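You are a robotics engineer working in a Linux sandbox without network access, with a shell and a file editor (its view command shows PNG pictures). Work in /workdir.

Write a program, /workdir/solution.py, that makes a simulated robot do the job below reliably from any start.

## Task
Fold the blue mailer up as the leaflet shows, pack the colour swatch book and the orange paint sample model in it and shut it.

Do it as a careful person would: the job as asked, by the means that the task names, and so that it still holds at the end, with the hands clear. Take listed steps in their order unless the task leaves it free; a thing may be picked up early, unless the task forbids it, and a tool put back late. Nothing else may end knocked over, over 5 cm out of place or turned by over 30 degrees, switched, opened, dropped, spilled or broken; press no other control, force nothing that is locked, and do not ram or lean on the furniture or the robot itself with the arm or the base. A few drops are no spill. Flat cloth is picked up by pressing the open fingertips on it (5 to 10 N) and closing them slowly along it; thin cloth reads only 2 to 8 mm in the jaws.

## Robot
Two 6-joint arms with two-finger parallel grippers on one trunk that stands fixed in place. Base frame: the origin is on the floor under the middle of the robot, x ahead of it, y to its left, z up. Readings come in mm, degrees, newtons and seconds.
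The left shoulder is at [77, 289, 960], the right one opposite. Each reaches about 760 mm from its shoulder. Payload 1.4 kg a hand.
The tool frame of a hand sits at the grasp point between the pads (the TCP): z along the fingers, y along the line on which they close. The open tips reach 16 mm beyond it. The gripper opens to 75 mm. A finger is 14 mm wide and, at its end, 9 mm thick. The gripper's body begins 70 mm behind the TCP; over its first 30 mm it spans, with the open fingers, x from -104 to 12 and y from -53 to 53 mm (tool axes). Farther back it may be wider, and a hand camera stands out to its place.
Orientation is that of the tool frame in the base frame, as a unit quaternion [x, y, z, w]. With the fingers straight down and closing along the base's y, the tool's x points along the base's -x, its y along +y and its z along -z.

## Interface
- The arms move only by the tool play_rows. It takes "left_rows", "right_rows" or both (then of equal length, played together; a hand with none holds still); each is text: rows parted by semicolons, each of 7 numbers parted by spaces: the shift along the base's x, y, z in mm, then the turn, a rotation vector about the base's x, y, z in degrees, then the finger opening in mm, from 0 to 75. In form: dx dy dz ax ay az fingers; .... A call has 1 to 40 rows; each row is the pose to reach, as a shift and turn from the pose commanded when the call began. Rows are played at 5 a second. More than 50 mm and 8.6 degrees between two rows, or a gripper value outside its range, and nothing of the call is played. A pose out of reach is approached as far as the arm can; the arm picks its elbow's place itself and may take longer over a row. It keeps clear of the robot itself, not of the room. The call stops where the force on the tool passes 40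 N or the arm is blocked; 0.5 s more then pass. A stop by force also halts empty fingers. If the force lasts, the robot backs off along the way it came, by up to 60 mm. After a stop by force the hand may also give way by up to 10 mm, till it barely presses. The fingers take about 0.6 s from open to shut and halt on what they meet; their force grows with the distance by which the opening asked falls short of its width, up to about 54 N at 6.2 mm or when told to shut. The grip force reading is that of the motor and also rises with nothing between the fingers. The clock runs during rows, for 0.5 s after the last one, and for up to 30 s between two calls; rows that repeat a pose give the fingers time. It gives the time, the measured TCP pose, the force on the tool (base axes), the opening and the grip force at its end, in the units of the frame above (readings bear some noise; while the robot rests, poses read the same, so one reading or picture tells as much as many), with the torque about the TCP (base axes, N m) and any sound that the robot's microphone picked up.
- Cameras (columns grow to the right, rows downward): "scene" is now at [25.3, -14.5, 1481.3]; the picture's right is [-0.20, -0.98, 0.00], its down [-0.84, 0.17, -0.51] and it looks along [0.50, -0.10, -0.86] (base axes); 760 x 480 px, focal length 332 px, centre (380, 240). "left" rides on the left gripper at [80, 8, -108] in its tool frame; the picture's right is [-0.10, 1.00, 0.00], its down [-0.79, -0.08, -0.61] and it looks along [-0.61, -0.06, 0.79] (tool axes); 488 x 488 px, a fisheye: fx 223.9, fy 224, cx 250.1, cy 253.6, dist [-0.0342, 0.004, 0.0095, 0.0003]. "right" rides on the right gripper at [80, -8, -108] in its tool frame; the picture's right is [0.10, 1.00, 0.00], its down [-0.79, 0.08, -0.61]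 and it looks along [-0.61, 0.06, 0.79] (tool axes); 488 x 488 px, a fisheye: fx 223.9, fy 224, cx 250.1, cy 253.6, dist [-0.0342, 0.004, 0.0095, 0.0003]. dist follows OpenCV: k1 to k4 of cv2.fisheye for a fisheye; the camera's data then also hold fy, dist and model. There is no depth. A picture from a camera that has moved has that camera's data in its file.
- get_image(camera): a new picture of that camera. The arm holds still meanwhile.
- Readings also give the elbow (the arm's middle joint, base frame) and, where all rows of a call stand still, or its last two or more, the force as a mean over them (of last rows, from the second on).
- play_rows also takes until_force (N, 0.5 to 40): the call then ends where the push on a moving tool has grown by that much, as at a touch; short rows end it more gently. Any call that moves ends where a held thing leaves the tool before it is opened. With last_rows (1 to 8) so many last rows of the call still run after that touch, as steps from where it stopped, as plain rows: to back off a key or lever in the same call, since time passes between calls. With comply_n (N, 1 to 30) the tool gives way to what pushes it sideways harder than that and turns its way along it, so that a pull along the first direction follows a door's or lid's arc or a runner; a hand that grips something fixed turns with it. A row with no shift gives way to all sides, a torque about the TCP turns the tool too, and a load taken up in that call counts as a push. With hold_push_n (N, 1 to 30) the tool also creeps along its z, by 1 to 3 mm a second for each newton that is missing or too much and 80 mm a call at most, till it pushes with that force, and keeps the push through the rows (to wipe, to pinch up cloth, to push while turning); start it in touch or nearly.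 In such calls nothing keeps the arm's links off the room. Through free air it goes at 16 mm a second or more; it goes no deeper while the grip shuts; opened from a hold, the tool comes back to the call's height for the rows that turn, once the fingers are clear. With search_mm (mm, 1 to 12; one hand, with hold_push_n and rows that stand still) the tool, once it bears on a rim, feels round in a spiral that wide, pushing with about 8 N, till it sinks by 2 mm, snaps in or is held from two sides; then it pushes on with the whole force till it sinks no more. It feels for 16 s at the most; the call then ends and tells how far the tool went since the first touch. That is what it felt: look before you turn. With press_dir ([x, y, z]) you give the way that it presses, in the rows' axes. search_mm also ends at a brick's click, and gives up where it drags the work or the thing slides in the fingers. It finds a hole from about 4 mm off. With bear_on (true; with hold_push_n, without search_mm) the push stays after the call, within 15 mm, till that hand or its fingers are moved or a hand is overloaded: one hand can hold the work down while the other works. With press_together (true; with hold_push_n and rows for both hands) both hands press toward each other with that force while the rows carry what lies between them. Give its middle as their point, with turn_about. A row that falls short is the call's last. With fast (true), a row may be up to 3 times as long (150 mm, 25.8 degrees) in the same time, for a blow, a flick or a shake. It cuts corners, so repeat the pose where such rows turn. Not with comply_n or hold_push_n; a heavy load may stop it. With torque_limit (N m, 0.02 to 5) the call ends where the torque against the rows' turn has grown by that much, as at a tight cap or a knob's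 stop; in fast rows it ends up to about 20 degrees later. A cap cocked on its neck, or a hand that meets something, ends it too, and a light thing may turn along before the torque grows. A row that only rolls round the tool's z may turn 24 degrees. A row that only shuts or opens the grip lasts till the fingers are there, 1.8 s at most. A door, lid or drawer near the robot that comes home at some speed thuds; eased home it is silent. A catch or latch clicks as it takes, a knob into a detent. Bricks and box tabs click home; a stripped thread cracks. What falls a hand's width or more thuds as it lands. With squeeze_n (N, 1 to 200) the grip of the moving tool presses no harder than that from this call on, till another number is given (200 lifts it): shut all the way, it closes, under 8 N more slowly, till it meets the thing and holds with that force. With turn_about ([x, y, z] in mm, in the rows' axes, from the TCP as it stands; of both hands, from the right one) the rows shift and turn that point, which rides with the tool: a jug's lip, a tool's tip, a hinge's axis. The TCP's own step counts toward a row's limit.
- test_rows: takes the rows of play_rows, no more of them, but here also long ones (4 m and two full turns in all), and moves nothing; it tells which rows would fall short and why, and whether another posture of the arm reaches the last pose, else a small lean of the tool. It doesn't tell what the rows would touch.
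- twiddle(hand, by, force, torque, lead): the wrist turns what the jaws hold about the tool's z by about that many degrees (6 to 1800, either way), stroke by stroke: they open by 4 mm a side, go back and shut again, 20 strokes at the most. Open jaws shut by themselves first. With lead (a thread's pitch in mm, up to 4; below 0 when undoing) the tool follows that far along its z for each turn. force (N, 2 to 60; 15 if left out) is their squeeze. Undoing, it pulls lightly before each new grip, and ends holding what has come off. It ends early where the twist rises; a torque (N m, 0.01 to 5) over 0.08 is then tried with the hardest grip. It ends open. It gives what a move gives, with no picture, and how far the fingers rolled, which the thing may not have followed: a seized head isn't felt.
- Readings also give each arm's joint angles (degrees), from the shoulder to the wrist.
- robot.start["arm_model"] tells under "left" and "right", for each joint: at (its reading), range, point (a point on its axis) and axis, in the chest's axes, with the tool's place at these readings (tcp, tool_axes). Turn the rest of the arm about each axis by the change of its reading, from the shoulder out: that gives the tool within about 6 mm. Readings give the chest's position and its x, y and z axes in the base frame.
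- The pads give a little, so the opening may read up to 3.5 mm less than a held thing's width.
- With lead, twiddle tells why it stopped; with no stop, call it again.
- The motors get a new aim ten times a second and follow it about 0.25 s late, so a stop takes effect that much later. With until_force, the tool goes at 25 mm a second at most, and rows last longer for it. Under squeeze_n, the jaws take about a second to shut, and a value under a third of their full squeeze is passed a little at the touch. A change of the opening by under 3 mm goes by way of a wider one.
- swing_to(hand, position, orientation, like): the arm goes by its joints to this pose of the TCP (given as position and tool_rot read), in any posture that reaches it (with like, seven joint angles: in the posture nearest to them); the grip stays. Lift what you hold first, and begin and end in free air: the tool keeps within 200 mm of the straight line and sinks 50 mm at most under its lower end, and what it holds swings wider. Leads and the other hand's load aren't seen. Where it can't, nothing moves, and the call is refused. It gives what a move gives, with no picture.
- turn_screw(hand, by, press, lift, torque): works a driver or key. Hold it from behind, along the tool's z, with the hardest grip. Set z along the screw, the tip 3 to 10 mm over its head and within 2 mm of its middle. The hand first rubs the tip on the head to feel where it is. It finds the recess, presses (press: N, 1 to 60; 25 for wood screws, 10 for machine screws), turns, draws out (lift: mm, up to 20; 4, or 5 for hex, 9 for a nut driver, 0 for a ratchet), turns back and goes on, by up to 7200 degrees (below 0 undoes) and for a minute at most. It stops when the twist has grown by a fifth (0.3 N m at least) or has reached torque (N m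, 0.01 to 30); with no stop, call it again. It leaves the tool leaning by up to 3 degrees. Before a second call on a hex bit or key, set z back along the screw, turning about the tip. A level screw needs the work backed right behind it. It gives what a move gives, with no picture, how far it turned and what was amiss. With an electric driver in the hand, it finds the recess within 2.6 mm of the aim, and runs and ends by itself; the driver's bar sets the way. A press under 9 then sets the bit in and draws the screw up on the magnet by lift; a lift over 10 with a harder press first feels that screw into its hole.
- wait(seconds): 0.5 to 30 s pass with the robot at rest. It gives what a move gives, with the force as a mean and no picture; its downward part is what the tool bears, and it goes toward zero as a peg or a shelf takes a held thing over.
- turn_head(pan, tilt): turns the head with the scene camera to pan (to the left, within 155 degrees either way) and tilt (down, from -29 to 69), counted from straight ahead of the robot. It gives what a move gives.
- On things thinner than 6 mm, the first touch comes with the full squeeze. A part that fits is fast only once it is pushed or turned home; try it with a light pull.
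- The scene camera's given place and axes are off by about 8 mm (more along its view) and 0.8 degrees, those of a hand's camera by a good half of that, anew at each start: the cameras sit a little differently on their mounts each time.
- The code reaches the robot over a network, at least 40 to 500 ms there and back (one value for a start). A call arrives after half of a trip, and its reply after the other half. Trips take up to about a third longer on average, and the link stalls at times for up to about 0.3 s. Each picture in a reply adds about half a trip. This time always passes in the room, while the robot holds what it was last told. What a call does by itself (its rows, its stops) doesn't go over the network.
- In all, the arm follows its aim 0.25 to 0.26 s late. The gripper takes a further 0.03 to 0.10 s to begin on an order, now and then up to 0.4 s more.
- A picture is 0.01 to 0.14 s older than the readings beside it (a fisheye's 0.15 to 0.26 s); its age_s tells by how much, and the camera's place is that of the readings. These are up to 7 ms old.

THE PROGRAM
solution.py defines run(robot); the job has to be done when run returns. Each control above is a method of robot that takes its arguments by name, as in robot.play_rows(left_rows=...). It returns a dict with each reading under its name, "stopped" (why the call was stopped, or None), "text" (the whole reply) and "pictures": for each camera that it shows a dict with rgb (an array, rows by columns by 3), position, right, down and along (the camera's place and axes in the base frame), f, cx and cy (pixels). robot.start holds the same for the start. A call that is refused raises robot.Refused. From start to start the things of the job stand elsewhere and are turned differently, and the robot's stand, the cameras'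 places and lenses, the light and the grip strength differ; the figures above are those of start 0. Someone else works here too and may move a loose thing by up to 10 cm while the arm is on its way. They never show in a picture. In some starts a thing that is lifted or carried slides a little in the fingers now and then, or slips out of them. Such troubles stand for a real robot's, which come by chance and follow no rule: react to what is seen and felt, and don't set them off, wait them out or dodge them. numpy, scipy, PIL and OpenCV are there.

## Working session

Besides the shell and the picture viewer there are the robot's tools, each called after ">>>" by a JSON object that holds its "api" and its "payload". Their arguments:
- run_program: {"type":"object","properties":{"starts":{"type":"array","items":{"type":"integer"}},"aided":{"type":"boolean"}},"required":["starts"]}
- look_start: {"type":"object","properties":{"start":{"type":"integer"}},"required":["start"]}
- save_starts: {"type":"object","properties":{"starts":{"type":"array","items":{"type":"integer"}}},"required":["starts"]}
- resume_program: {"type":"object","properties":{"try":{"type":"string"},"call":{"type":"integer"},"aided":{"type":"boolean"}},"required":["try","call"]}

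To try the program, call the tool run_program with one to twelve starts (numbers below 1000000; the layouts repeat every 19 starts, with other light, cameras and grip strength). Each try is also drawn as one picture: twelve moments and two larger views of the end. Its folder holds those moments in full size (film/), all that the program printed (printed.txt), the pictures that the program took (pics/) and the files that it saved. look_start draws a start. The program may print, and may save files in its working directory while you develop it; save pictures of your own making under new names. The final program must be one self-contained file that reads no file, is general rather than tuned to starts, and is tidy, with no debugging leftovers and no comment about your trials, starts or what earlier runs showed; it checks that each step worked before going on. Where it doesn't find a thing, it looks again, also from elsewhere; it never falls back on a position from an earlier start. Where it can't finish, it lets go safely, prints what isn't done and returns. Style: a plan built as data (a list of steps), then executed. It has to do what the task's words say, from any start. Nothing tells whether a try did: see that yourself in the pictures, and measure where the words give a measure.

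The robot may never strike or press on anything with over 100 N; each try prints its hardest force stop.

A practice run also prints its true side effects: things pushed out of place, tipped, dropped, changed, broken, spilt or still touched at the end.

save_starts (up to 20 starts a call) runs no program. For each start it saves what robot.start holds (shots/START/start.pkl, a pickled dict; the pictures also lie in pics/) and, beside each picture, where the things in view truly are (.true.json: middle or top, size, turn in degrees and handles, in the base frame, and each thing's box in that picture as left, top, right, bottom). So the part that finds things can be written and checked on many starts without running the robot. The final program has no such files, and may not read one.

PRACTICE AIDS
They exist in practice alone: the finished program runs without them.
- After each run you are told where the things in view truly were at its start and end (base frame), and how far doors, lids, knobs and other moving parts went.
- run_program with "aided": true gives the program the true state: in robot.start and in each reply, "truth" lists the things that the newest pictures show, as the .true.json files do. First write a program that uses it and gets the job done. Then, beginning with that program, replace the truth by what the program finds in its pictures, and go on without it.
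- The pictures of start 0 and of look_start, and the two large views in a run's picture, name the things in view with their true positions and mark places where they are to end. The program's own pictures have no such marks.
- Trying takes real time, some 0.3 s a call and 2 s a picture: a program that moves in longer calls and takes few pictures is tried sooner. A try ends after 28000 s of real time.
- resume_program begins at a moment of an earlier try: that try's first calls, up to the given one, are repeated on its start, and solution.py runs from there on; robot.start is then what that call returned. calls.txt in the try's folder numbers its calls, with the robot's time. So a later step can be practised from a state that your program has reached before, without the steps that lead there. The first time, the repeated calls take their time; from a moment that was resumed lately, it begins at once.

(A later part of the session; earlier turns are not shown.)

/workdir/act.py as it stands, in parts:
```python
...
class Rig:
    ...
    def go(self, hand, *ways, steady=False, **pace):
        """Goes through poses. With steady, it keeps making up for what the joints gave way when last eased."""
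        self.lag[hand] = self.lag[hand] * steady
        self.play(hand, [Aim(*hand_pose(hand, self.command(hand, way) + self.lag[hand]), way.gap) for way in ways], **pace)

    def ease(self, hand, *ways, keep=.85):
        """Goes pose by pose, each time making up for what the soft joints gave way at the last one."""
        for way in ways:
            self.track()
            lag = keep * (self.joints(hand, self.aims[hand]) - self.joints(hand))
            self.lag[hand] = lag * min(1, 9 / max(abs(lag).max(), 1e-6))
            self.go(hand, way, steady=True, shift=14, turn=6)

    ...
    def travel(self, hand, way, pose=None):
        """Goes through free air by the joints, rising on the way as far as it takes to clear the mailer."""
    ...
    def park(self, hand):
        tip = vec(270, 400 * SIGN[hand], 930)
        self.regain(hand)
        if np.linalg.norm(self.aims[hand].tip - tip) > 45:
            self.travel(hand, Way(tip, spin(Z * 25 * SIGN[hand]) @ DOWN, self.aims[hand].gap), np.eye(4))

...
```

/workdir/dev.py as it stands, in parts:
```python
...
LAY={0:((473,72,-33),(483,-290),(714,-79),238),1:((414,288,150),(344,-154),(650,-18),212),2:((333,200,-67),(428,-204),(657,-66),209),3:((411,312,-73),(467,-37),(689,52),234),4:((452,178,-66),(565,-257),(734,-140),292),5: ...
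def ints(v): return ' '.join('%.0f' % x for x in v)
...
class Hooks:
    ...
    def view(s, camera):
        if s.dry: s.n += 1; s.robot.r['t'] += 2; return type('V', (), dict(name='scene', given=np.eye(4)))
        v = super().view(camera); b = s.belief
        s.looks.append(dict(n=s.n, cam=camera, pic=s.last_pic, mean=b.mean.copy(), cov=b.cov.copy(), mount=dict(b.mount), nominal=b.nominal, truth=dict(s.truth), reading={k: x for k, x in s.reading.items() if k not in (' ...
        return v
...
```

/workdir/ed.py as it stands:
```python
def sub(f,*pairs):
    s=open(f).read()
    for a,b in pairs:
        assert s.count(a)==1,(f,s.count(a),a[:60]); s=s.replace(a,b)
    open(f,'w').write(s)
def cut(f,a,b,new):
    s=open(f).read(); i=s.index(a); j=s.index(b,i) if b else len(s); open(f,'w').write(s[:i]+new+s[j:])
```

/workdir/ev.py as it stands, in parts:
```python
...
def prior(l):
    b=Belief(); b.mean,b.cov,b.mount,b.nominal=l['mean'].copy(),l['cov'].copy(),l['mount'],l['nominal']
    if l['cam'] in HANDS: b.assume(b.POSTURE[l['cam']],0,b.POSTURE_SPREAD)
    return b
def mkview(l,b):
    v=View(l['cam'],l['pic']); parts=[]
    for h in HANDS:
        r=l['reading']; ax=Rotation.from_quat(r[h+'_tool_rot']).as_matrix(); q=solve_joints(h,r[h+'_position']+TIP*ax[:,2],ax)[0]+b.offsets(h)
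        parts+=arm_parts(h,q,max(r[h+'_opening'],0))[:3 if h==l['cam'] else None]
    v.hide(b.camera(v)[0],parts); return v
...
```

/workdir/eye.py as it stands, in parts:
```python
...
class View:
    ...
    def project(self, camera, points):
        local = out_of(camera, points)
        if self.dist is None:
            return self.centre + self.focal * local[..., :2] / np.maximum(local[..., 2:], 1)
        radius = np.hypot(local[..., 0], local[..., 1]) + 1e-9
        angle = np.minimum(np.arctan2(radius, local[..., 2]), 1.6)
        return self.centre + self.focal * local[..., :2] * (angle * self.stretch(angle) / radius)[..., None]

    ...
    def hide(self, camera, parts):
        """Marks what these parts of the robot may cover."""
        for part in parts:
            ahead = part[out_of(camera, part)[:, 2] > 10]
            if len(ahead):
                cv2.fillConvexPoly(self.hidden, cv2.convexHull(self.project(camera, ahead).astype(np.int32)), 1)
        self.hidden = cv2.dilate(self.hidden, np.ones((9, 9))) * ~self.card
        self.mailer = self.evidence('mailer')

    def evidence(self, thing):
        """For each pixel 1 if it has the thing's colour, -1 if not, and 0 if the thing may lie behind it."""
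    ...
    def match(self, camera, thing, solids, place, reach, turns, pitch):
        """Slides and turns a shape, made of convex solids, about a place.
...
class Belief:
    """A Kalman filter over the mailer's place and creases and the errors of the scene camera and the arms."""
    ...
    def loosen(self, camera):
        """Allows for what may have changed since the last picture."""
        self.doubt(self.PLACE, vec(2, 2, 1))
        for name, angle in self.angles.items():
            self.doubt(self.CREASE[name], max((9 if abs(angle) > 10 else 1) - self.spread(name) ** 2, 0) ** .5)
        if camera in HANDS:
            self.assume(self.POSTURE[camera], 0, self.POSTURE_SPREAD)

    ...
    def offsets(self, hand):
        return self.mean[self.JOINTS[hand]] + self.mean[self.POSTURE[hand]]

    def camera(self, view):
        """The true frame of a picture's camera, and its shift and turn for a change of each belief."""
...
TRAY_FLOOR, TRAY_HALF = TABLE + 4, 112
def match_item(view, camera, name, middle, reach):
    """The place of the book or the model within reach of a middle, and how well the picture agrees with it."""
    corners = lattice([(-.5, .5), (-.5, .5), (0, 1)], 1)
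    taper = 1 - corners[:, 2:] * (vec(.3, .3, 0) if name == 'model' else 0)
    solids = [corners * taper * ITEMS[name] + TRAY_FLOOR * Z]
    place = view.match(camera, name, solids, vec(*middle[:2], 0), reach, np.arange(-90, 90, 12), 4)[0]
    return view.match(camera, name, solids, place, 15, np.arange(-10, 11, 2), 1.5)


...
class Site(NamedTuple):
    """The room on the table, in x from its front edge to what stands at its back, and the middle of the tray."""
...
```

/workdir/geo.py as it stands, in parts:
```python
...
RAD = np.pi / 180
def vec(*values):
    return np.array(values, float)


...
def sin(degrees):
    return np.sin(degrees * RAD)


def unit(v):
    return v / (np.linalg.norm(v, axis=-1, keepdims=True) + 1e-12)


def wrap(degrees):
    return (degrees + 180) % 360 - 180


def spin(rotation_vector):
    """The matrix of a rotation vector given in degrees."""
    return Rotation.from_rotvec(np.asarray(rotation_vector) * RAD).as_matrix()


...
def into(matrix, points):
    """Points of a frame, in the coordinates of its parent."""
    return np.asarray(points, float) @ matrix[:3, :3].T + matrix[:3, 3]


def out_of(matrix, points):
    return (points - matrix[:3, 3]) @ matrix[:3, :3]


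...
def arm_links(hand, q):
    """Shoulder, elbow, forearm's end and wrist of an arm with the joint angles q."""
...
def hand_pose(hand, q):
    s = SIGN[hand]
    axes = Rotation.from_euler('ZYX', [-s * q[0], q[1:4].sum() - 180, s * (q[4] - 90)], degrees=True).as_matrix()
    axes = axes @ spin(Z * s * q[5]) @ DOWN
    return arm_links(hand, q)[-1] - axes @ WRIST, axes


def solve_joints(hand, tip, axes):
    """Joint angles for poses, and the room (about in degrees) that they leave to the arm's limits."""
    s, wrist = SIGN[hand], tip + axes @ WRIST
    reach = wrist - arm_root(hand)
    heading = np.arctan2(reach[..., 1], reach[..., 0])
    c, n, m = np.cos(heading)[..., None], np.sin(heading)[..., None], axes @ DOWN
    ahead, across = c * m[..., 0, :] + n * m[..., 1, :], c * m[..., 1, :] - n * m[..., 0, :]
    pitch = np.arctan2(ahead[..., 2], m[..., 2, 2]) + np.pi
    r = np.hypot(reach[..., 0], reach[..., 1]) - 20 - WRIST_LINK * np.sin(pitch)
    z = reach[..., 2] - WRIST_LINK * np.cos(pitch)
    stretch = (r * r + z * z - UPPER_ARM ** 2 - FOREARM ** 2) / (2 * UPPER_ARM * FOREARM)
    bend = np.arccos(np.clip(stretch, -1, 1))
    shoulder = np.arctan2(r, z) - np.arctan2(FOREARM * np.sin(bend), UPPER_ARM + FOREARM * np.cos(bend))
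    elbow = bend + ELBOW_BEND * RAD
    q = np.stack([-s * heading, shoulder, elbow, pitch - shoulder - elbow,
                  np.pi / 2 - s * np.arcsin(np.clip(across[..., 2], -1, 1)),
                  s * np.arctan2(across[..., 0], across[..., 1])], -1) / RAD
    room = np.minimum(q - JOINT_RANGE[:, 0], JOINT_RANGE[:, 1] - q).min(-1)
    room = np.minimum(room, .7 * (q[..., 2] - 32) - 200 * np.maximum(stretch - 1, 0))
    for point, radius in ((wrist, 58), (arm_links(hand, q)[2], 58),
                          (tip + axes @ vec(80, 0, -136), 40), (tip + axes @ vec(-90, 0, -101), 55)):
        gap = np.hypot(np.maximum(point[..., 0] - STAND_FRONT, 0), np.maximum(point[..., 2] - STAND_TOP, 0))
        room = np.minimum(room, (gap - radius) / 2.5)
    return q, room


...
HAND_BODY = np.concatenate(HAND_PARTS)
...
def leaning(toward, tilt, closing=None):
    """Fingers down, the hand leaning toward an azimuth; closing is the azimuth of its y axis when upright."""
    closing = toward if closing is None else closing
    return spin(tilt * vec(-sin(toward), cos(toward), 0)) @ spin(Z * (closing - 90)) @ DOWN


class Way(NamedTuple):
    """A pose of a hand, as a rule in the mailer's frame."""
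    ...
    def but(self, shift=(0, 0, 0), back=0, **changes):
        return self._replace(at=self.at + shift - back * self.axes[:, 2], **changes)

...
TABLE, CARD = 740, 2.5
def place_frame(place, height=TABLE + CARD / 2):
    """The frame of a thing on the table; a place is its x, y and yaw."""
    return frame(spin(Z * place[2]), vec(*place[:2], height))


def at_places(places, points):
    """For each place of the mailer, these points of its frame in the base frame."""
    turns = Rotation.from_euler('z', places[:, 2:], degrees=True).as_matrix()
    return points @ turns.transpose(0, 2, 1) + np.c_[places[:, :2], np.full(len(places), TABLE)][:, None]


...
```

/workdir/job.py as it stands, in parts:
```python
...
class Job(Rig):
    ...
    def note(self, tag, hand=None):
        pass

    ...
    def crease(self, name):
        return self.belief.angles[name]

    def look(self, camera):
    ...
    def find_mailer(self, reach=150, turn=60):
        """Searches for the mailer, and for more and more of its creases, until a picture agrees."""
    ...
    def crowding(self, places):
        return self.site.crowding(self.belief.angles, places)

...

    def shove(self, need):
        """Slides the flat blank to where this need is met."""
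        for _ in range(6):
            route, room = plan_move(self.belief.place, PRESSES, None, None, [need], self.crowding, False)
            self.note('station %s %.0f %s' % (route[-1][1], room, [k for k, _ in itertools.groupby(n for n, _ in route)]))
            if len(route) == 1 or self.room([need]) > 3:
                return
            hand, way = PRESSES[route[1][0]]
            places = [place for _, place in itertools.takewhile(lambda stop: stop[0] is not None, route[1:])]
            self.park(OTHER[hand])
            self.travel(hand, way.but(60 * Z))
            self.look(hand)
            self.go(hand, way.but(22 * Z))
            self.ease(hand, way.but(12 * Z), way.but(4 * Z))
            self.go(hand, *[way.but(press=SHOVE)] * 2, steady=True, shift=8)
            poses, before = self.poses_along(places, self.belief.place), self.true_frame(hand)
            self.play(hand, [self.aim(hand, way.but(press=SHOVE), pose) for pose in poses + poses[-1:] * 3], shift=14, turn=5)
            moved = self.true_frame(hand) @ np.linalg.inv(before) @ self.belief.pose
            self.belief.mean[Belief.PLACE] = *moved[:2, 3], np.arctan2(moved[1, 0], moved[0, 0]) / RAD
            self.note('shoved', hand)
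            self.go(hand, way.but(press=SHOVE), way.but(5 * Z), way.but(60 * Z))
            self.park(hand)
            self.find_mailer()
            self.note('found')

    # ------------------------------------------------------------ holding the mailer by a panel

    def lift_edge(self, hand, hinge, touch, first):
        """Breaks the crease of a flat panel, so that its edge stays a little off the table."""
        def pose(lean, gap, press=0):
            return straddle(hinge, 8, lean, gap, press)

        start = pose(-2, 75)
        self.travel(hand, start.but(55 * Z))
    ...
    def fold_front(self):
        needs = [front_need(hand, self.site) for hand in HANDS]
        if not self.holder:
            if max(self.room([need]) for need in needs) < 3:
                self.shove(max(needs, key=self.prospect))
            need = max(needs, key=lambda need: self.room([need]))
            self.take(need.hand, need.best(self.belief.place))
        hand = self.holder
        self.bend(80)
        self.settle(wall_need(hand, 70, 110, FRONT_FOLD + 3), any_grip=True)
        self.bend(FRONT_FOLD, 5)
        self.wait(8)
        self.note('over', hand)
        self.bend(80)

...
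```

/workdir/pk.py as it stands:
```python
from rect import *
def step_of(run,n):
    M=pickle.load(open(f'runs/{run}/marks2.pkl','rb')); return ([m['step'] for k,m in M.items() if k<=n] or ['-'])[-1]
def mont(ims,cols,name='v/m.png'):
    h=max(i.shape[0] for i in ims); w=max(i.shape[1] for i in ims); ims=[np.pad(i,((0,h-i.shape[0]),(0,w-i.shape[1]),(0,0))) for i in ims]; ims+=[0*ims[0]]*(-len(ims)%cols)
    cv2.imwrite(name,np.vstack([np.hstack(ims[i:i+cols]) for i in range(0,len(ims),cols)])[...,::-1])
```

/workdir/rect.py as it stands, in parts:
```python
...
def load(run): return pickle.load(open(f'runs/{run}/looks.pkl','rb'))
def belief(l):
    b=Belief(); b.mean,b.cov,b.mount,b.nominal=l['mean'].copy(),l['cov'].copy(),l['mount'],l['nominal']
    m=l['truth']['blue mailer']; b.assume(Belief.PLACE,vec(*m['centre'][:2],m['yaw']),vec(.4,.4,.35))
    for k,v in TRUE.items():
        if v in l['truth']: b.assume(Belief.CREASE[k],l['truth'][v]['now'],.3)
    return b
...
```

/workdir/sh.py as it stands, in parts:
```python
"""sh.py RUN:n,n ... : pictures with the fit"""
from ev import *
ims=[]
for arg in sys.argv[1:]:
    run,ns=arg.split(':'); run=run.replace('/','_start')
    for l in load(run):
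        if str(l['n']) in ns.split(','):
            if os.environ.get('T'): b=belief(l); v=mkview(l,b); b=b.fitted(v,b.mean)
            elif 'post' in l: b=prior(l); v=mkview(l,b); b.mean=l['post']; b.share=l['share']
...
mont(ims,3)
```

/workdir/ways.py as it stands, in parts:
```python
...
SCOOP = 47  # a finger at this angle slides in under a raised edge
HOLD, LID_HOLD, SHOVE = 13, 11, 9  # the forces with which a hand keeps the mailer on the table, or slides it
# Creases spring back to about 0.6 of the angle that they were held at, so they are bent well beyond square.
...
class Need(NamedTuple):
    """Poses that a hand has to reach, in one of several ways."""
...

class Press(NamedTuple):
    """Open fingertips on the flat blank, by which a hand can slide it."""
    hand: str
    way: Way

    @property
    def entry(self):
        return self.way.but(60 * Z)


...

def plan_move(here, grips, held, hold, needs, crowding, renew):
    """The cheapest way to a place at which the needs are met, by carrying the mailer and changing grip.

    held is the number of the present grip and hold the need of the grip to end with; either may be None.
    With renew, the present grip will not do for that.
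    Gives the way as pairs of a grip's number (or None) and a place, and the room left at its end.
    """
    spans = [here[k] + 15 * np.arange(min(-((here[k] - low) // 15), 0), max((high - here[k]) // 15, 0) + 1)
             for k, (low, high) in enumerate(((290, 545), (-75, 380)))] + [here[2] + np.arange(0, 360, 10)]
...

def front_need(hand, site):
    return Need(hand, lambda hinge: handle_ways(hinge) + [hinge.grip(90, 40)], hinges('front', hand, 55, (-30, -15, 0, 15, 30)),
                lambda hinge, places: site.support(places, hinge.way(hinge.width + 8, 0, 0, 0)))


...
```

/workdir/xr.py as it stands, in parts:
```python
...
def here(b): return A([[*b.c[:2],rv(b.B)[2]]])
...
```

```bash
cd /workdir; export OMP_NUM_THREADS=1 OPENBLAS_NUM_THREADS=1; set -f; ./lg 040 95,111,98 '== right inner' | grep -v -E 'AFTER|BEFORE|^marks' | awk '/^#/{c=0} c++<13'; ./lg 040 103 '== right inner' | head -36
```

```text
# 040_start95
324 == right inner wall err[9 8 y-1] | 
335 item 0.59 [-122. -114. 76.] err[10 7 y-1] | 
TROUBLE ['pack:529', 'pick:492', 'travel:211']
swatch book: a pose is out of the right arm's reach
359 item 0.59 [-126. -108. 76.] err[10 7 y-1] | 
TROUBLE ['pack:529', 'pick:492', 'travel:211']
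swatch book: a pose is out of the right arm's reach
383 item 0.59 [-120. -114. 76.] err[11 7 y-1] | 
TROUBLE ['pack:529', 'pick:492', 'travel:211']
swatch book: a pose is out of the right arm's reach
407 item 0.59 [-120. -114. 76.] err[10 7 y-1] | 
TROUBLE ['pack:529', 'pick:492', 'travel:211']
# 040_start111
363 == right inner wall err[4 -6 y-1] | 
TROUBLE ['pack:529', 'pick:497']
swatch book: the right camera does not find the book
TROUBLE ['pack:529', 'pick:497']
swatch book: the right camera does not find the book
TROUBLE ['pack:529', 'pick:497']
swatch book: the right camera does not find the book
TROUBLE ['pack:529', 'pick:497']
swatch book: the right camera does not find the book
TROUBLE ['pack:529', 'pick:497']
swatch book: the right camera does not find the book
470 == swatch book err[4 -7 y0] | col[382 25 11 y167 t0] ora[396 100 12 y172 t0]
# 040_start98
385 == right inner wall err[-1 -5 y1] | 
397 item 0.75 [ 2. -6. 0.] err[-1 -6 y-1] | lid=1
401 down r[304 56 7] F[1 2 3] op64 err[-1 -6 y-1] | 
404 picked r[305 57 94] F[-1 0 -1] op0 err[-1 -6 y-1] | 
TROUBLE ['pack:529', 'pick:511']
swatch book: the book is not in the right hand
430 item 0.67 [ 2. -4. 2.] err[-1 -6 y-1] | 
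434 down r[306 48 7] F[0 -1 4] op64 err[-1 -6 y-1] | 
436 picked r[306 48 94] F[1 -1 -2] op35 err[-1 -6 y-1] | 
442 SET r[-1 -3 16] F[0 0 2] op35 err[1 -4 y0] | F=87 B=88 lid=-1 lfe=89 lbe=89 lo=90 lt=84 li=95 rfe=89 rbe=89 ro=90 rt=82 ri=98 col[-7 -5 18 y-2 t6] ora[244 3 12 y-43 
444 -- swatch book err[0 -7 y-1] | 
447 == swatch book err[0 -5 y0] | col[-7 -4 10 y-1 t0] ora[244 10 12 y-42 t0]
# 040_start103
324 == right inner wall err[0 3 y1] | 
335 item 0.86 [ 4. -6. 0.] err[2 3 y1] | 
339 down l[152 -200 7] F[-2 -1 6] op65 err[2 3 y1] | 
341 picked l[148 -200 90] F[3 0 -1] op35 err[2 3 y1] | 
347 SET l[-1 -4 7] F[-3 -3 1] op35 err[0 2 y0] | F=84 B=88 lfe=89 lbe=89 lo=90 lt=86 li=94 rfe=89 rbe=89 ro=90 rt=80 ri=100 col[-1 -5 14 y0 t6] ora[212 -210 12 y84 t0]
TROUBLE ['pack:537', 'park:241', 'travel:235']
swatch book: the left arm fell short in row 17 (row 17: the arm would meet the robot's body; short by 8.0 mm and 3.0 degrees)
349 BEFORE | F=83 B=88 lfe=89 lbe=89 lo=90 lt=86 li=94 rfe=89 rbe=89 ro=90 rt=80 ri=100
354 AFTER err[2 4 y1] | F=83 B=88 lfe=89 lbe=89 lo=90 lt=86 li=94 rfe=89 rbe=89 ro=90 rt=80 ri=100 at 459 90 -72 site 182 646 310 -144
357 == swatch book err[2 3 y1] | col[-2 -5 10 y0 t0] ora[211 -208 12 y84 t0]
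363 pinch l[-55 47 148] F[0 0 0] op2 err[3 5 y1] | 
371 item 0.65 [-2. -2. 4.] err[3 3 y1] | 
375 down r[158 -241 2] F[1 -1 4] op70 err[3 3 y1] | 
377 picked r[158 -242 91] F[0 0 -4] op43 err[3 3 y1] | 
379 look right 0.72 [8 -41 0]
TROUBLE ['pack:532', 'go:170', 'command:39']
paint sample: a pose is out of the right arm's reach
379 BEFORE err[4 14 y1] | F=83 B=88 lfe=89 lbe=89 lo=90 lt=86 li=94 rfe=89 rbe=89 ro=90 rt=80 ri=100
381 SOUND heard: click
paint sample: the mailer is not to be found
395 BEFORE err[5 18 y1] | F=83 B=88 lfe=89 lbe=89 lo=90 lt=86 li=94 rfe=89 rbe=89 ro=90 rt=80 ri=99
408 AFTER err[1 4 y1] | F=83 B=88 lfe=89 lbe=89 lo=90 lt=86 li=94 rfe=89 rbe=89 ro=90 rt=80 ri=99 at 503 101 -62 site 182 646 310 -144
409 look scene 0.66 [0]
424 look scene 0.62 [0]
426 item 0.73 [ 2. -8. -6.] err[3 7 y1] | 
430 down l[30 -178 31] F[-3 -3 17] op70 err[3 7 y1] | 
432 picked l[32 -180 93] F[0 0 -1] op0 err[3 9 y2] | 
TROUBLE ['pack:529', 'pick:511']
paint sample: the model is not in the left hand
432 BEFORE err[3 9 y2] | F=83 B=88 lfe=89 lbe=89 lo=90 lt=86 li=94 rfe=89 rbe=89 ro=90 rt=80 ri=99
442 AFTER err[1 8 y0] | F=83 B=88 lfe=89 lbe=89 lo=90 lt=86 li=94 rfe=89 rbe=89 ro=90 rt=80 ri=99 at 505 102 -61 site 182 646 310 -144
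443 look scene 0.62 [0]
458 look scene 0.62 [0]
460 item 0.71 [ -2. -10. -2.] err[3 6 y1] | 
464 down l[56 -189 27] F[-2 -1 11] op70 err[2 13 y2] | 
```

```bash
cd /workdir; export OMP_NUM_THREADS=1 OPENBLAS_NUM_THREADS=1; cat > shi.py <<'E'
"""shi.py RUN/START:n:name ... : item pictures with the evidence"""
from ev import *
ims=[]
for arg in sys.argv[1:]:
    run,n,name=arg.split(':'); l=min(load(run.replace('/','_start')),key=lambda l:abs(l['n']-int(n))); b=prior(l); v=mkview(l,b); cam=b.camera(v)[0]
    t=l['truth'][NAMES[name]]; im=l['pic']['rgb'].copy(); e=v.evidence(name); im[e>.5]=im[e>.5]*.5+(0,100,0); im[v.hidden>0]=im[v.hidden>0]*.6+(60,0,0)
    p,s=match_item(v,cam,name,vec(*t['centre'][:2]),130)
    for pl,col in ((vec(*t['centre'][:2],t['yaw']),(255,255,0)),(p,(255,0,255))):
        c=into(place_frame(pl,TRAY_FLOOR+10),vec((-.5,-.5,0),(.5,-.5,0),(.5,.5,0),(-.5,.5,0))*ITEMS[name]); cv2.polylines(im,[np.int32(v.project(cam,c))],True,col,1)
    if l['cam']=='scene': im=im[:,136:136+488]; im=cv2.copyMakeBorder(im,0,8,0,0,0)
    cv2.putText(im,f"{run} {l['n']} {s:.2f}",(4,16),0,.5,(255,255,0),1); ims.append(im)
mont(ims,3)
E
python3 - <<'E'
from ev import *
print([(l['n'],l['cam']) for l in load('040_start111') if 360<l['n']<400])
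E
python3 shi.py 040/95:335:book 040/111:374:book 040/98:397:book; cp v/m.png v/a.png; python3 sh.py 040/103:379,346; python3 -c "
import cv2,numpy as np
a=cv2.imread('v/a.png');b=cv2.imread('v/m.png');b=cv2.copyMakeBorder(b,0,0,0,max(0,a.shape[1]-b.shape[1]),0);cv2.imwrite('v/m.png',np.r_[a,b])"
```

```text
[(362, 'right'), (363, 'scene'), (367, 'scene'), (372, 'scene'), (374, 'right'), (375, 'scene'), (380, 'scene'), (381, 'scene'), (383, 'scene'), (385, 'scene'), (387, 'scene'), (389, 'right'), (392, 'left'), (395, 'scene'), (396, 'scene'), (398, 'right'), (399, 'scene')]
```

View /workdir/v/m.png

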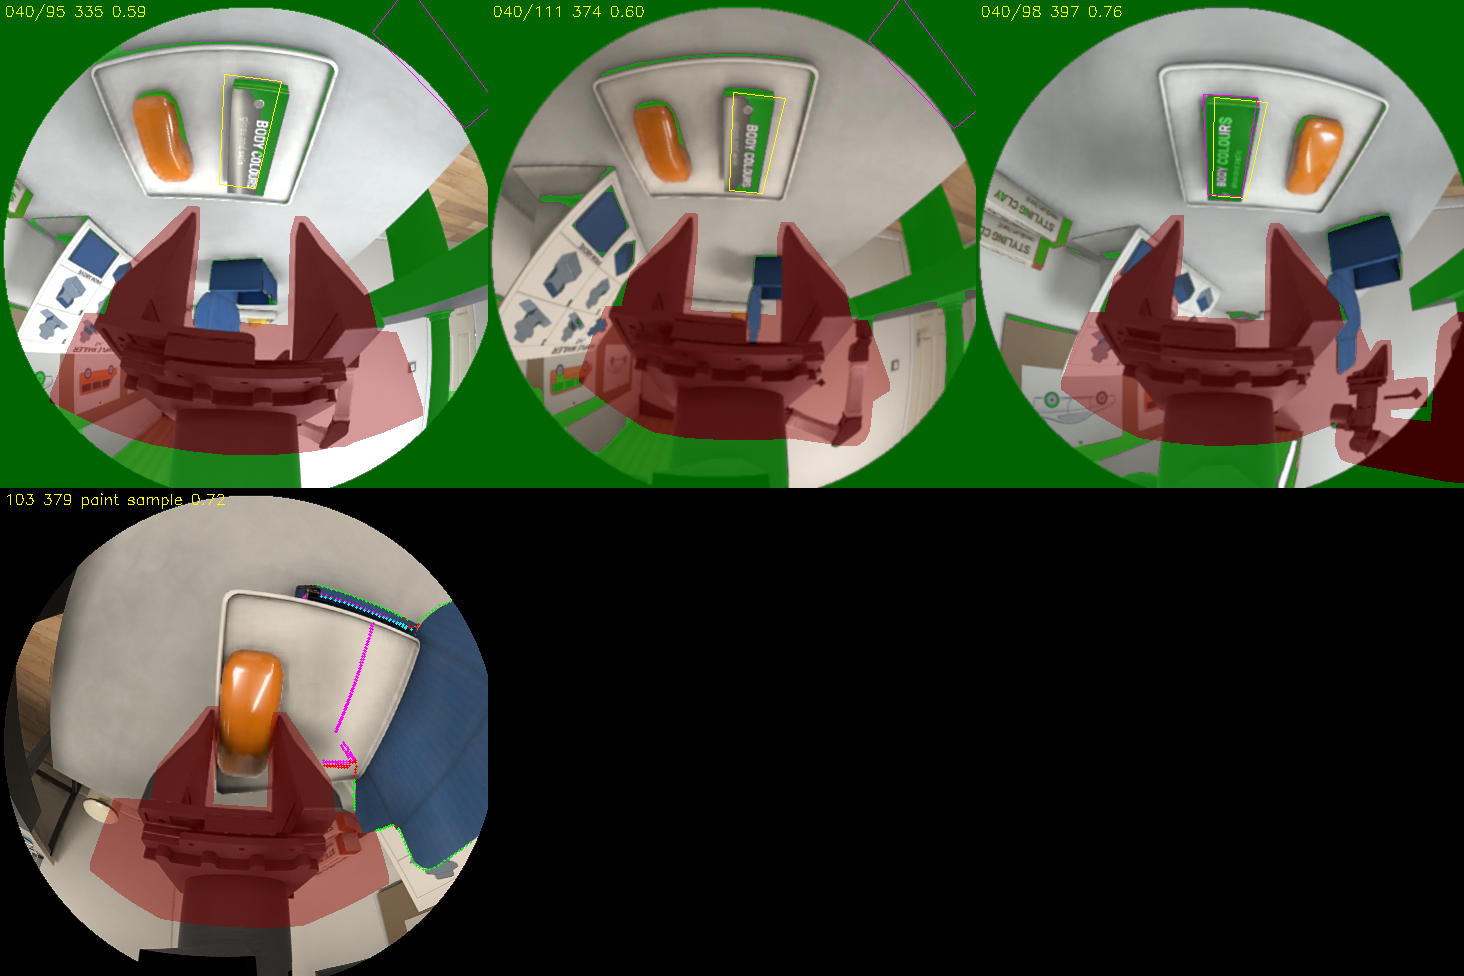

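```bash
cd /workdir; export OMP_NUM_THREADS=1 OPENBLAS_NUM_THREADS=1; python3 - <<'E'
import json,glob,pickle
from ev import *
for k in range(0,19,3):
    T={t['name']:t for f in glob.glob(f'shots/{k}/**/*scene*.true.json',recursive=True) for t in (lambda j: j if isinstance(j,list) else j.get('things',j))(json.load(open(f)))}
    tr=[t for n,t in T.items() if 'tray' in n][0]; P=place_frame(vec(*tr['centre'][:2],tr['yaw']))
    print(k,tr['size'],[(ints(out_of(P,vec(*T[n]['centre']))),wrap(2*(T[n]['yaw']-tr['yaw']))/2) for n in NAMES.values()])
for run,ns in (('040_start103',range(370,378)),('040_start98',range(396,405)),('040_start98',range(430,437))):
    L=pickle.load(open(f'runs/{run}/log.pkl','rb')); M=load(run); T={}
    for n,(c,k,r) in enumerate(L,1):
        for t in r.get('truth') or []: T[t['name']]=t
        if n in ns and 'right_position' in r:
            l=[l for l in M if l['n']<=n][-1]; B=Belief(); B.mean=l['mean']; h='right'
            ax=Rotation.from_quat(r[h+'_tool_rot']).as_matrix(); q=solve_joints(h,r[h+'_position']+TIP*ax[:,2],ax)[0]+B.offsets(h); tip,ax=hand_pose(h,q)
            t=T[NAMES['model' if '103' in run else 'book']]; tr=[t for n,t in T.items() if 'tray' in n][0]; P=place_frame(vec(*t['centre'][:2],t['yaw']),744)
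            print(n,ints(out_of(P,tip)),ints(P[:3,:3].T@ax[:,2]*57),'op',r['right_opening'],t['centre'],t['yaw'],t['tilt'],'tray',ints(out_of(P,vec(*tr['centre']))),r.get('stopped'))
E
python3 shi.py 040/103:371:model 040/98:430:book 040/103:335:book
```

```text
Traceback (most recent call last):
  File "<stdin>", line 5, in <module>
IndexError: list index out of range
```

View /workdir/v/m.png

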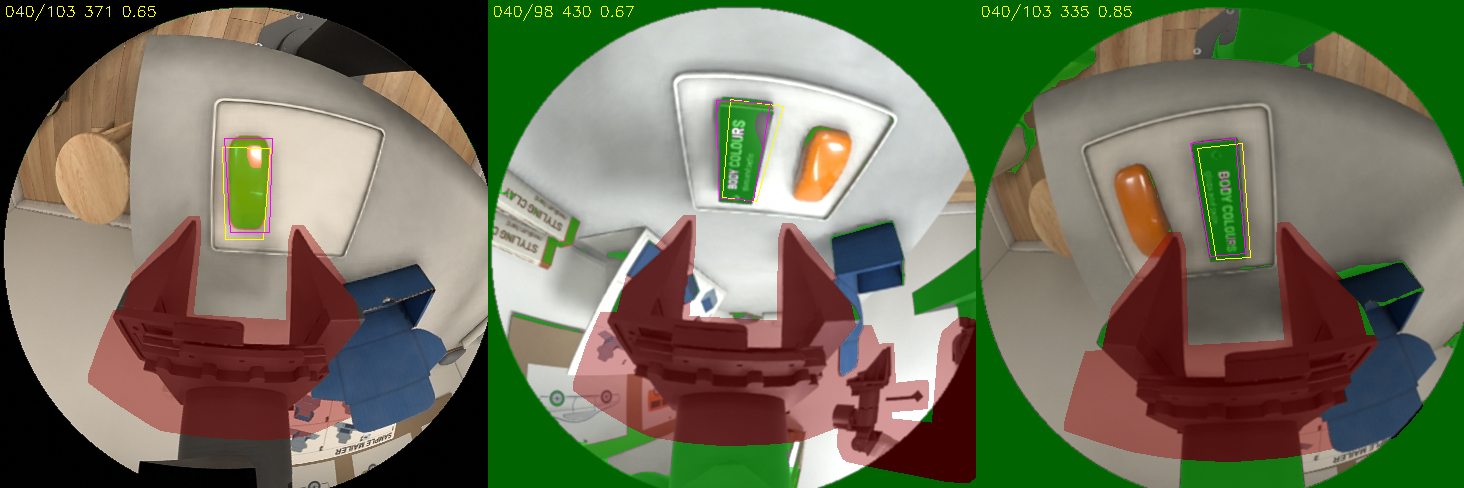

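```bash
cd /workdir; export OMP_NUM_THREADS=1 OPENBLAS_NUM_THREADS=1; python3 - <<'E'
import json,glob,pickle
from ev import *
for run in sorted(glob.glob('runs/040_*')):
    T=load(run[5:])[0]['truth']
    if run.endswith('101'): print(list(T))
    tr=[t for n,t in T.items() if 'tray' in n or 'dish' in n]
    if not tr: continue
    tr=tr[0]; P=place_frame(vec(*tr['centre'][:2],tr['yaw']))
    print(tr['size'],[(ints(out_of(P,vec(*T[n]['centre']))),wrap(2*(T[n]['yaw']-tr['yaw']))/2) for n in NAMES.values()])
for run,ns in (('040_start103',range(370,378)),('040_start98',range(396,405)),('040_start98',range(430,437))):
    L=pickle.load(open(f'runs/{run}/log.pkl','rb')); M=load(run); T={}
    for n,(c,k,r) in enumerate(L,1):
        for t in r.get('truth') or []: T[t['name']]=t
        if n in ns and 'right_position' in r:
            l=[l for l in M if l['n']<=n][-1]; B=Belief(); B.mean=l['mean']; h='right'
            ax=Rotation.from_quat(r[h+'_tool_rot']).as_matrix(); q=solve_joints(h,r[h+'_position']+TIP*ax[:,2],ax)[0]+B.offsets(h); tip,ax=hand_pose(h,q)
            t=T[NAMES['model' if '103' in run else 'book']]; P=place_frame(vec(*t['centre'][:2],t['yaw']),744)
            print(n,ints(out_of(P,tip)),ints(P[:3,:3].T@ax[:,2]*57),'op',r['right_opening'],t['centre'],t['yaw'],t['tilt'],r.get('stopped'))
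E
```

```text
['blue mailer', 'colour swatch book', 'inside', 'orange paint sample model', 'left front ear', 'front wall', 'white sample tray', 'left outer wall', 'left wall top', 'left inner wall', 'right front ear', 'left back ear', 'right inner wall', 'back wall', 'right wall top', 'right outer wall', 'right back ear', 'left lid wing']
[170.0, 170.0, 10.0] [('-0 36 11', -2.0), ('-1 -40 12', 3.0)]
[170.0, 170.0, 10.0] [('0 36 11', -2.0), ('0 -40 12', 3.0)]
[170.0, 170.0, 10.0] [('-1 37 11', -2.0), ('0 -39 12', 3.0)]
[170.0, 170.0, 10.0] [('0 36 11', -2.0), ('1 -40 12', 3.0)]
[170.0, 170.0, 10.0] [('-1 36 11', -2.0), ('-0 -40 12', 3.0)]
[170.0, 170.0, 10.0] [('-0 36 11', -2.0), ('-0 -40 12', 3.0)]
[170.0, 170.0, 10.0] [('1 36 11', -2.0), ('0 -40 12', 3.0)]
[170.0, 170.0, 10.0] [('-0 37 11', -2.0), ('0 -40 12', 3.0)]
[170.0, 170.0, 10.0] [('-0 36 11', -2.0), ('-1 -41 12', 3.0)]
370 -6 0 75 0 0 -57 op 69.9 [326.0, -175.0, 753.0] 12.0 0 None
372 -9 -0 37 -0 0 -57 op 69.9 [326.0, -175.0, 753.0] 12.0 0 None
373 -8 -1 31 0 0 -57 op 69.9 [326.0, -175.0, 753.0] 12.0 0 None
374 -9 0 8 0 0 -57 op 69.9 [326.0, -175.0, 753.0] 12.0 0 None
375 -10 -1 -0 -0 -0 -57 op 69.6 [326.0, -175.0, 753.0] 12.0 0 None
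376 -10 2 0 -0 -0 -57 op 42.9 [326.0, -178.0, 754.0] 11.0 0 None
377 -10 1 89 -1 -0 -57 op 43.2 [325.0, -178.0, 841.0] 12.0 1 None
396 -2 3 80 -28 1 -49 op 64.0 [505.0, -52.0, 752.0] -115.0 0 None
398 -2 8 44 -29 1 -49 op 64.0 [505.0, -52.0, 752.0] -115.0 0 None
399 3 7 31 -28 0 -50 op 64.0 [505.0, -52.0, 752.0] -115.0 0 None
400 -0 7 13 -29 1 -49 op 64.0 [505.0, -52.0, 752.0] -115.0 0 None
401 2 5 4 -28 0 -49 op 63.9 [505.0, -52.0, 752.0] -115.0 0 None
402 2 7 4 -29 -0 -49 op 35.3 [506.0, -52.0, 752.0] -116.0 0 None
403 -4 9 91 -28 0 -50 op 0.1 [500.0, -56.0, 752.0] -115.0 0 stopped in row 6 (right hand): the held thing left the tool; the commanded pose is now the measured one
404 -4 9 91 -28 0 -50 op 0.1 [500.0, -56.0, 752.0] -115.0 0 None
431 -1 6 44 -28 -1 -49 op 64.1 [500.0, -56.0, 752.0] -115.0 0 None
432 -1 6 33 -29 -1 -49 op 64.1 [500.0, -56.0, 752.0] -115.0 0 None
433 2 5 11 -28 -2 -49 op 64.1 [500.0, -56.0, 752.0] -115.0 0 None
434 3 4 4 -28 -2 -50 op 64.0 [500.0, -56.0, 752.0] -115.0 0 None
435 2 6 4 -28 -1 -49 op 35.2 [501.0, -55.0, 752.0] -113.0 0 None
436 1 5 91 -28 -1 -50 op 35.2 [498.0, -57.0, 837.0] -113.0 1 None
```

```bash
cd /workdir; export OMP_NUM_THREADS=1 OPENBLAS_NUM_THREADS=1; cat > body2.py <<'E'
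import pickle,glob,re,sys
from job import *
np.set_printoptions(precision=0,suppress=True,linewidth=200)
R=[]
for f in sorted(glob.glob('runs/0[34]*_start*/log.pkl')):
    L=pickle.load(open(f,'rb'))
    for n,(c,k,r) in enumerate(L,1):
        if c!='play_rows': continue
        s=next((r[a] for a in r if 'out of reach' in a),None)
        for h in HANDS:
            if h+'_rows' not in k: continue
            ax=Rotation.from_quat(r[h+'_tool_rot']).as_matrix(); tip=np.array(r[h+'_position'])+TIP*ax[:,2]
            P=[(tip,ax)]
            if not s and not r['stopped']:
                rows=np.array([[float(x) for x in t.split()] for t in k[h+'_rows'].split(';')])
                ax0=spin(rows[-1,3:6]).T@ax; tcp0=tip-TIP*ax[:,2]-rows[-1,:3]
                P+=[(tcp0+w[:3]+TIP*(spin(w[3:6])@ax0)[:,2],spin(w[3:6])@ax0) for w in rows[:-1:2]] if len(rows)>12 else []
            for tip,ax in P:
                q,room=solve_joints(h,tip,ax); l=arm_links(h,q); cam=tip+ax@vec(80,0,-136); e=unit(l[1]-l[0])
                d=np.linalg.norm(cam-l[0]-e*np.clip((cam-l[0])@e,0,264)); d0=np.linalg.norm(cam-l[0])
                R.append((bool(s and 'body' in s),d,d0,q[1],q[0],room,*cam,f[5:-8],n))
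R.sort(key=lambda r:r[1])
for r in R[:25]: print(r[0],np.array(r[1:9]),*r[9:])
print(np.percentile([r[1] for r in R],[.1,.5,1,2,5]), np.percentile([r[4] for r in R],[95,99,99.9,100]))
E
timeout 500 python3 body2.py
```

```text
True [  54.  105.  -29.  -23.   13.   76.  319. 1065.] 040_start103 349
True [  55.  105.  -29.  -25.   14.   83.  311. 1065.] 040_start109 510
True [  55.  103.  -28.  -25.   15.   85.  313. 1063.] 040_start109 466
True [  56.  105.  -28.  -25.   14.   84.  312. 1065.] 040_start109 444
True [  56.  105.  -28.  -25.   14.   83.  314. 1065.] 040_start109 488
True [  56.  105.  -28.  -25.   15.   86.  313. 1064.] 040_start109 420
True [  62.   87.  -52.  -33.   22.   58. -318. 1045.] 036_start24 242
True [  62.   87.  -52.  -32.   22.   58. -319. 1045.] 036_start24 227
True [  62.   86.  -52.  -33.   23.   60. -320. 1044.] 036_start24 235
True [  63.   85.  -51.  -33.   23.   61. -322. 1043.] 036_start24 220
False [  66.   96.  -52.  -33.   20.   55. -316. 1053.] 036_start24 225
True [ 66.  66.   0. -22.  10. 134. 339. 944.] 040_start108 109
False [ 66.  66.   0. -22.  10. 135. 339. 944.] 040_start108 111
False [  66.   94.  -52.  -33.   21.   56. -319. 1052.] 036_start24 240
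True [  68.   81.  -52.  -14.   30.   87. -307. 1040.] 036_start24 212
False [  69.   97.  -51.  -34.   20.   56. -320. 1055.] 036_start24 218
False [  69.   98.  -52.  -33.   20.   56. -319. 1056.] 036_start24 233
False [ 70.  70. -20.  63.  21. 136. 268. 973.] 039_start66 449
False [  70.  155.  -33.  -26.    1.   60.  308. 1114.] 040_start98 460
False [ 74.  74. -23.  60.  23. 140. 270. 981.] 039_start66 461
False [ 77.  77. -32.  59.  21. 142. 285. 988.] 038_start28 436
False [ 79.  79. -25.  67.  24. 137. 248. 980.] 038_start19 413
False [  80.  114.  -54.  -19.   20.   62. -298. 1072.] 036_start24 210
False [ 81.  82. -10. -17.  26. 157. 312. 985.] 040_start108 89
False [ 82.  82. -10. -17.  23. 154. 333. 976.] 040_start108 89
[ 92. 113. 128. 130. 135.] [51. 62. 70. 76.]
```

```bash
cd /workdir; cat ed.py; cat > p1.py <<'E'
from ed import *
sub('geo.py',
('''    for point, radius in ((wrist, 58), (arm_links(hand, q)[2], 58),
                          (tip + axes @ vec(80, 0, -136), 40), (tip + axes @ vec(-90, 0, -101), 55)):
''','''    links, camera = arm_links(hand, q), tip + axes @ vec(80, 0, -136)
    upper, offset = unit(links[1] - links[0]), camera - links[0]
    offset = offset - upper * np.maximum((offset * upper).sum(-1, keepdims=True), 0)
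    room = np.minimum(room, (np.linalg.norm(offset, axis=-1) - 74) / 2.5)
    for point, radius in ((wrist, 58), (links[2], 58), (camera, 40), (tip + axes @ vec(-90, 0, -101), 55)):
'''))
sub('eye.py',
('''        self.hidden = cv2.dilate(self.hidden, np.ones((9, 9))) * ~self.card
''','''        if self.dist is not None:  # the black corners of a fisheye's picture
            self.hidden[np.hypot(*(np.indices(self.light.shape) - self.centre[::-1, None, None])) > 236] = 1
        self.hidden = cv2.dilate(self.hidden, np.ones((9, 9))) * ~self.card
'''),
('(9 if abs(angle) > 10 else 1)','(9 if abs(angle) > 5 else 1)'),
('''    place = view.match(camera, name, solids, vec(*middle[:2], 0), reach, np.arange(-90, 90, 12), 4)[0]
    return view.match(camera, name, solids, place, 15, np.arange(-10, 11, 2), 1.5)
''','''    place, rough = view.match(camera, name, solids, vec(*middle[:2], 0), reach, np.arange(-90, 90, 12), 4)
    place, fine = view.match(camera, name, solids, place, 15, np.arange(-10, 11, 2), 1.5)
    return place, (rough + fine) / 2
'''))
cut('ways.py','class Press(NamedTuple):','def plan_move','')
sub('ways.py',
('HOLD, LID_HOLD, SHOVE = 13, 11, 9  # the forces with which a hand keeps the mailer on the table, or slides it','HOLD, LID_HOLD = 13, 11  # the forces with which a hand keeps the mailer on the table'),
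('def front_need(hand, site):','''class Push(NamedTuple):
    """A push on the edge of the flat blank, by shut fingers that slide on the table."""
    point: np.ndarray
    azimuth: float
    length: float

    def way(self, option, run, press=0):
        slant, lean, turn = option
        axes = spin(Z * self.azimuth) @ spin(slant * X) @ spin(lean * Y) @ leaning(turn, 0)
        return Way(self.point + spin(Z * self.azimuth) @ vec(run, 0, 6.7 * abs(sin(slant)) - CARD / 2), axes, 0, press)

    def outcome(self, places):
        """Where it leaves the blank, which turns as far as friction spread over its whole face lets it."""
        lever, heading, turn = self.point - BLANK_MIDDLE, spin(Z * self.azimuth) @ X, 0
        for _ in range(10):
            turned = spin(Z * turn) @ lever
            turn += np.cross(turned, heading)[2] / (BLANK_RADIUS ** 2 + lever @ lever) * self.length / 10 / RAD
        shift = self.point + self.length * heading - spin(Z * turn) @ self.point
        return np.c_[at_places(places, shift[None])[:, 0, :2], places[:, 2] + turn]

    def need(self, hand, site):
        def ways(option):
            return [self.way(option, -RUN_UP).but(55 * Z), self.way(option, -RUN_UP), self.way(option, self.length + 10)]

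        def limit(option, places):
            tips = at_places(places, vec(*[way.tip for way in ways(option)]))
            hull = at_places(places, np.concatenate([HAND_BODY @ way.axes.T + way.tip for way in ways(option)[1:]]))
            return np.min([tips[..., 0].min(1) - site.front - 8, site.back - hull[..., 0].max(1),
                           abs(tips[..., :2] - site.tray).max(2).min(1) - TRAY_HALF], 0) / 2

        return Need(hand, ways, list(itertools.product((0, -20, 20, -38, 38), (0, -12, 12), (0, 180))), limit)


BLANK_MIDDLE, BLANK_RADIUS, RUN_UP = vec(0, 53, 0), 135, 16
PUSHES = [Push(vec(s * x, y, 0), 90 + s * (azimuth - 90), length)
          for x, y, azimuth in ((185, 47, 270), (185, -47, 90), (213.5, 28, 180), (213.5, -28, 180), (72, 232, 180),
                                (40, 269, 270), (25, -112, 90), (70, -112, 90), (128, 175, 180), (131, -77, 180))
          for s in (1, -1) for length in (30, 65, 110)]


def plan_push(here, worth, site):
    """The first of up to three pushes that take the flat blank to a place of more worth, or None."""
    places, costs, firsts, best = here[None], np.zeros(1), None, (worth(here[None])[0], None)
    for _ in range(3):
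        rooms = np.array([np.max([push.need(hand, site).rooms(places) for hand in HANDS], (0, 1)) for push in PUSHES])
        number, source = np.nonzero(rooms > 1)
        if not len(source):
            break
        places = np.array([push.outcome(places) for push in PUSHES])[number, source]
        costs = costs[source] + 1.5 + .2 * np.maximum(8 - rooms[number, source], 0) + .03 * site.crowding({}, places)
        firsts, values = number if firsts is None else firsts[source], worth(places) - costs
        kept = np.argsort(-values)[:40]
        places, costs, firsts = places[kept], costs[kept], firsts[kept]
        best = max(best, (values.max(), PUSHES[firsts[0]]), key=lambda pair: pair[0])
    return best[1]


def front_need(hand, site):'''))
cut('job.py','    def shove(self, need):','    # ------------------------------------------------------------ holding','''    def slide(self, needs):
        """Pushes the flat blank to where one of these needs is met."""
        def room(places):
            return np.max([need.rooms(places).max(0) for need in needs], 0)

        for number in range(8):
            if room(self.belief.place[None])[0] > (2 if number else -2):
                return
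            push = plan_push(self.belief.place, lambda places: np.minimum(room(places), 9) - .2 * self.crowding(places), self.site)
            if push is None:
                return
            need = max((push.need(hand, self.site) for hand in HANDS), key=lambda need: self.room([need]))
            hand, option = need.hand, need.best(self.belief.place)
            start = push.way(option, -RUN_UP)
            self.note('station push %s %s %s %.0f -> %s' % (push, hand, option, self.room([need]), push.outcome(self.belief.place[None])[0]))
            self.travel(hand, start.but(55 * Z))
            self.look(hand)
            self.go(hand, start.but(22 * Z))
            self.ease(hand, start.but(12 * Z), start.but(4 * Z))
            self.go(hand, start.but(press=4), start.but(press=4), *[push.way(option, push.length + 10, 4)] * 3, steady=True, shift=12)
            self.note('pushed %s' % np.round(push.outcome(self.belief.place[None])[0]), hand)
            end = push.way(option, push.length - 14)
            self.go(hand, end.but(press=3), end.but(55 * Z), steady=True, shift=18)
            self.belief.mean[Belief.PLACE] = push.outcome(self.belief.place[None])[0]
            self.park(hand)
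            self.find_mailer()
            self.note('found')

''')
sub('job.py',
('''            if max(self.room([need]) for need in needs) < 3:
                self.shove(max(needs, key=self.prospect))
''','''            if self.crease('front') < 4:
                self.slide(needs)
'''))
E
python3 p1.py; cat dry.py
```

```text
def sub(f,*pairs):
    s=open(f).read()
    for a,b in pairs:
        assert s.count(a)==1,(f,s.count(a),a[:60]); s=s.replace(a,b)
    open(f,'w').write(s)
def cut(f,a,b,new):
    s=open(f).read(); i=s.index(a); j=s.index(b,i) if b else len(s); open(f,'w').write(s[:i]+new+s[j:])
"""offline kinematic dry run: python3 dry.py START..."""
import sys,os,pickle,json,traceback
from geo import *
import solution
class Fake:
    dry=True
    class Refused(Exception): pass
    def __init__(s,st):
        S=pickle.load(open(f'shots/{st%19}/start.pkl','rb')); T={}
        for c in ['scene','left','right']:
            for t in json.load(open(f'shots/{st%19}/pics/000_{c}.true.json'))['things']: T[t['name']]=t
        s.start=dict(S,truth=list(T.values())); s.r=dict(S); s.n=0; s.bad={}
    def set(s,h,p,R,g):
        q,m=solve_joints(h,p+16*R[:,2],R); w=[t.name+':%d'%t.lineno for t in traceback.extract_stack() if t.filename.endswith(('job.py','ways.py','solution.py','fm.py'))][-1]
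        if m<.5 and m<s.bad.get(w,[9])[0]: s.bad[w]=(round(float(m)),h,np.round(q))
        s.r[h+'_position']=list(p); s.r[h+'_tool_rot']=Rotation.from_matrix(R).as_quat(); s.r[h+'_opening']=max(g,2)
    def play_rows(s,**k):
        s.n+=1
        for h in HANDS:
            if h+'_rows' in k:
                h0=h
                p,R=np.array(s.r[h+'_position']),Rotation.from_quat(s.r[h+'_tool_rot']).as_matrix(); rows=[np.array(r.split(),float) for r in k[h+'_rows'].split(';')]; last=np.zeros(7)
                for v in rows:
                    assert np.linalg.norm(v[:3]-last[:3])<=50 and np.linalg.norm(rotvec(spin(v[3:6])@spin(last[3:6]).T))<=8.6,(v,last); last=v
                    s.set(h,p+v[:3],spin(v[3:6])@R,v[6])
        if k.get('squeeze_n',200)<16: s.r[h0+'_opening']=69
        s.bad.setdefault('_',None); s.bad['_']={30:h0,200:None}.get(k.get('squeeze_n'),s.bad['_'])
        if s.bad['_']: s.r[s.bad['_']+'_opening']=39
        s.r['t']+=len(rows)*.2+.8; return dict(s.r)
    def wait(s,seconds): s.r['t']+=seconds; return dict(s.r)
    def __getattr__(s,n): return lambda **k:dict(s.r)
for st in sys.argv[1:]:
    os.environ['ST']=st; f=Fake(int(st))
    try: solution.run(f)
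    except Exception as e: print('FAILED',repr(e),[f'{t.name}:{t.lineno}' for t in traceback.extract_tb(e.__traceback__)[2:]])
    for k,v in [x for x in f.bad.items() if x[0]!='_'][:8]: print('  ',k,*v)
    print(st,'dry',f.n,'calls',round(f.r['t']),'s')
```

```bash
cd /workdir; export OMP_NUM_THREADS=1 OPENBLAS_NUM_THREADS=1; cat > pu.py <<'E'
from dev import *
import time
rng=np.random.default_rng(0)
for k in map(int,sys.argv[1:]):
    p,tr,lf,ed=LAY[k%19]; site=Site(ed,lf[0]-8,vec(*tr)); here=vec(*p)+(rng.normal(size=3)*(12,25,15) if k>=19 else 0); needs=[front_need(h,site) for h in HANDS]
    room=lambda places: np.max([n.rooms(places).max(0) for n in needs],0); t=time.time(); out=f'{k} [{ints(here)}] r{room(here[None])[0]:.0f} c{site.crowding({},here[None])[0]:.0f}'
    for n in range(8):
        if room(here[None])[0]>(2 if n else -2): break
        push=plan_push(here,lambda pl:np.minimum(room(pl),9)-.2*site.crowding({},pl),site)
        if push is None: out+=' NONE'; break
        need=max((push.need(h,site) for h in HANDS),key=lambda n:n.rooms(here[None]).max()); o=need.best(here); r=need.rooms(here[None]).max()
        here=push.outcome(here[None])[0]+rng.normal(size=3)*(4,4,2); out+=f'\n    {ints(push.point[:2])} az{push.azimuth} L{push.length} {need.hand[0]}{o} r{r:.0f} -> [{ints(here)}] r{room(here[None])[0]:.0f} c{site.crowding({},here[None])[0]:.0f}'
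    print(out,f'{time.time()-t:.0f}s',flush=True)
E
timeout 550 python3 pu.py $(seq 0 18)
```

```text
0 [473 72 -33] r14 c0 0s
1 [414 288 150] r2 c0 0s
2 [333 200 -67] r-19 c0
    185 -47 az90 L110 l(-38, 12, 0) r41 -> [372 221 -46] r-16 c0
    185 -47 az90 L110 l(-38, -12, 0) r27 -> [401 254 -25] r11 c0 19s
3 [411 312 -73] r-7 c11
    185 -47 az90 L110 l(0, -12, 0) r21 -> [457 333 -55] r6 c38 9s
4 [452 178 -66] r6 c2 0s
5 [428 197 -106] r1 c16 0s
6 [481 114 -77] r3 c31 0s
7 [377 293 -120] r1 c0 0s
8 [421 258 -178] r39 c0 0s
9 [462 254 -53] r9 c14 0s
10 [439 159 -115] r1 c21 0s
11 [512 85 43] r-146 c15
    -70 -112 az90 L65 r(-20, 0, 0) r11 -> [476 132 37] r-62 c0
    214 28 az180 L65 l(38, 12, 180) r28 -> [410 96 33] r11 c0 19s
12 [490 245 -73] r2 c13 0s
13 [310 294 -123] r-16 c9
    -25 -112 az90 L110 l(-20, 12, 180) r9 -> [393 226 -128] r9 c0 9s
14 [427 276 -70] r-1 c0 0s
15 [366 271 -47] r-16 c37
    70 -112 az90 L65 l(0, 0, 0) r10 -> [402 322 -42] r-3 c58
    -185 47 az-90 L110 l(-38, 0, 180) r15 -> [386 288 -19] r11 c32 18s
16 [379 108 -80] r-14 c2
    185 -47 az90 L110 l(-20, -12, 0) r13 -> [425 121 -62] r-2 c11
    185 -47 az90 L110 l(-38, 0, 0) r8 -> [458 145 -41] r11 c4 18s
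17 [429 126 138] r-1 c0 0s
18 [461 132 -63] r-1 c3 0s
```

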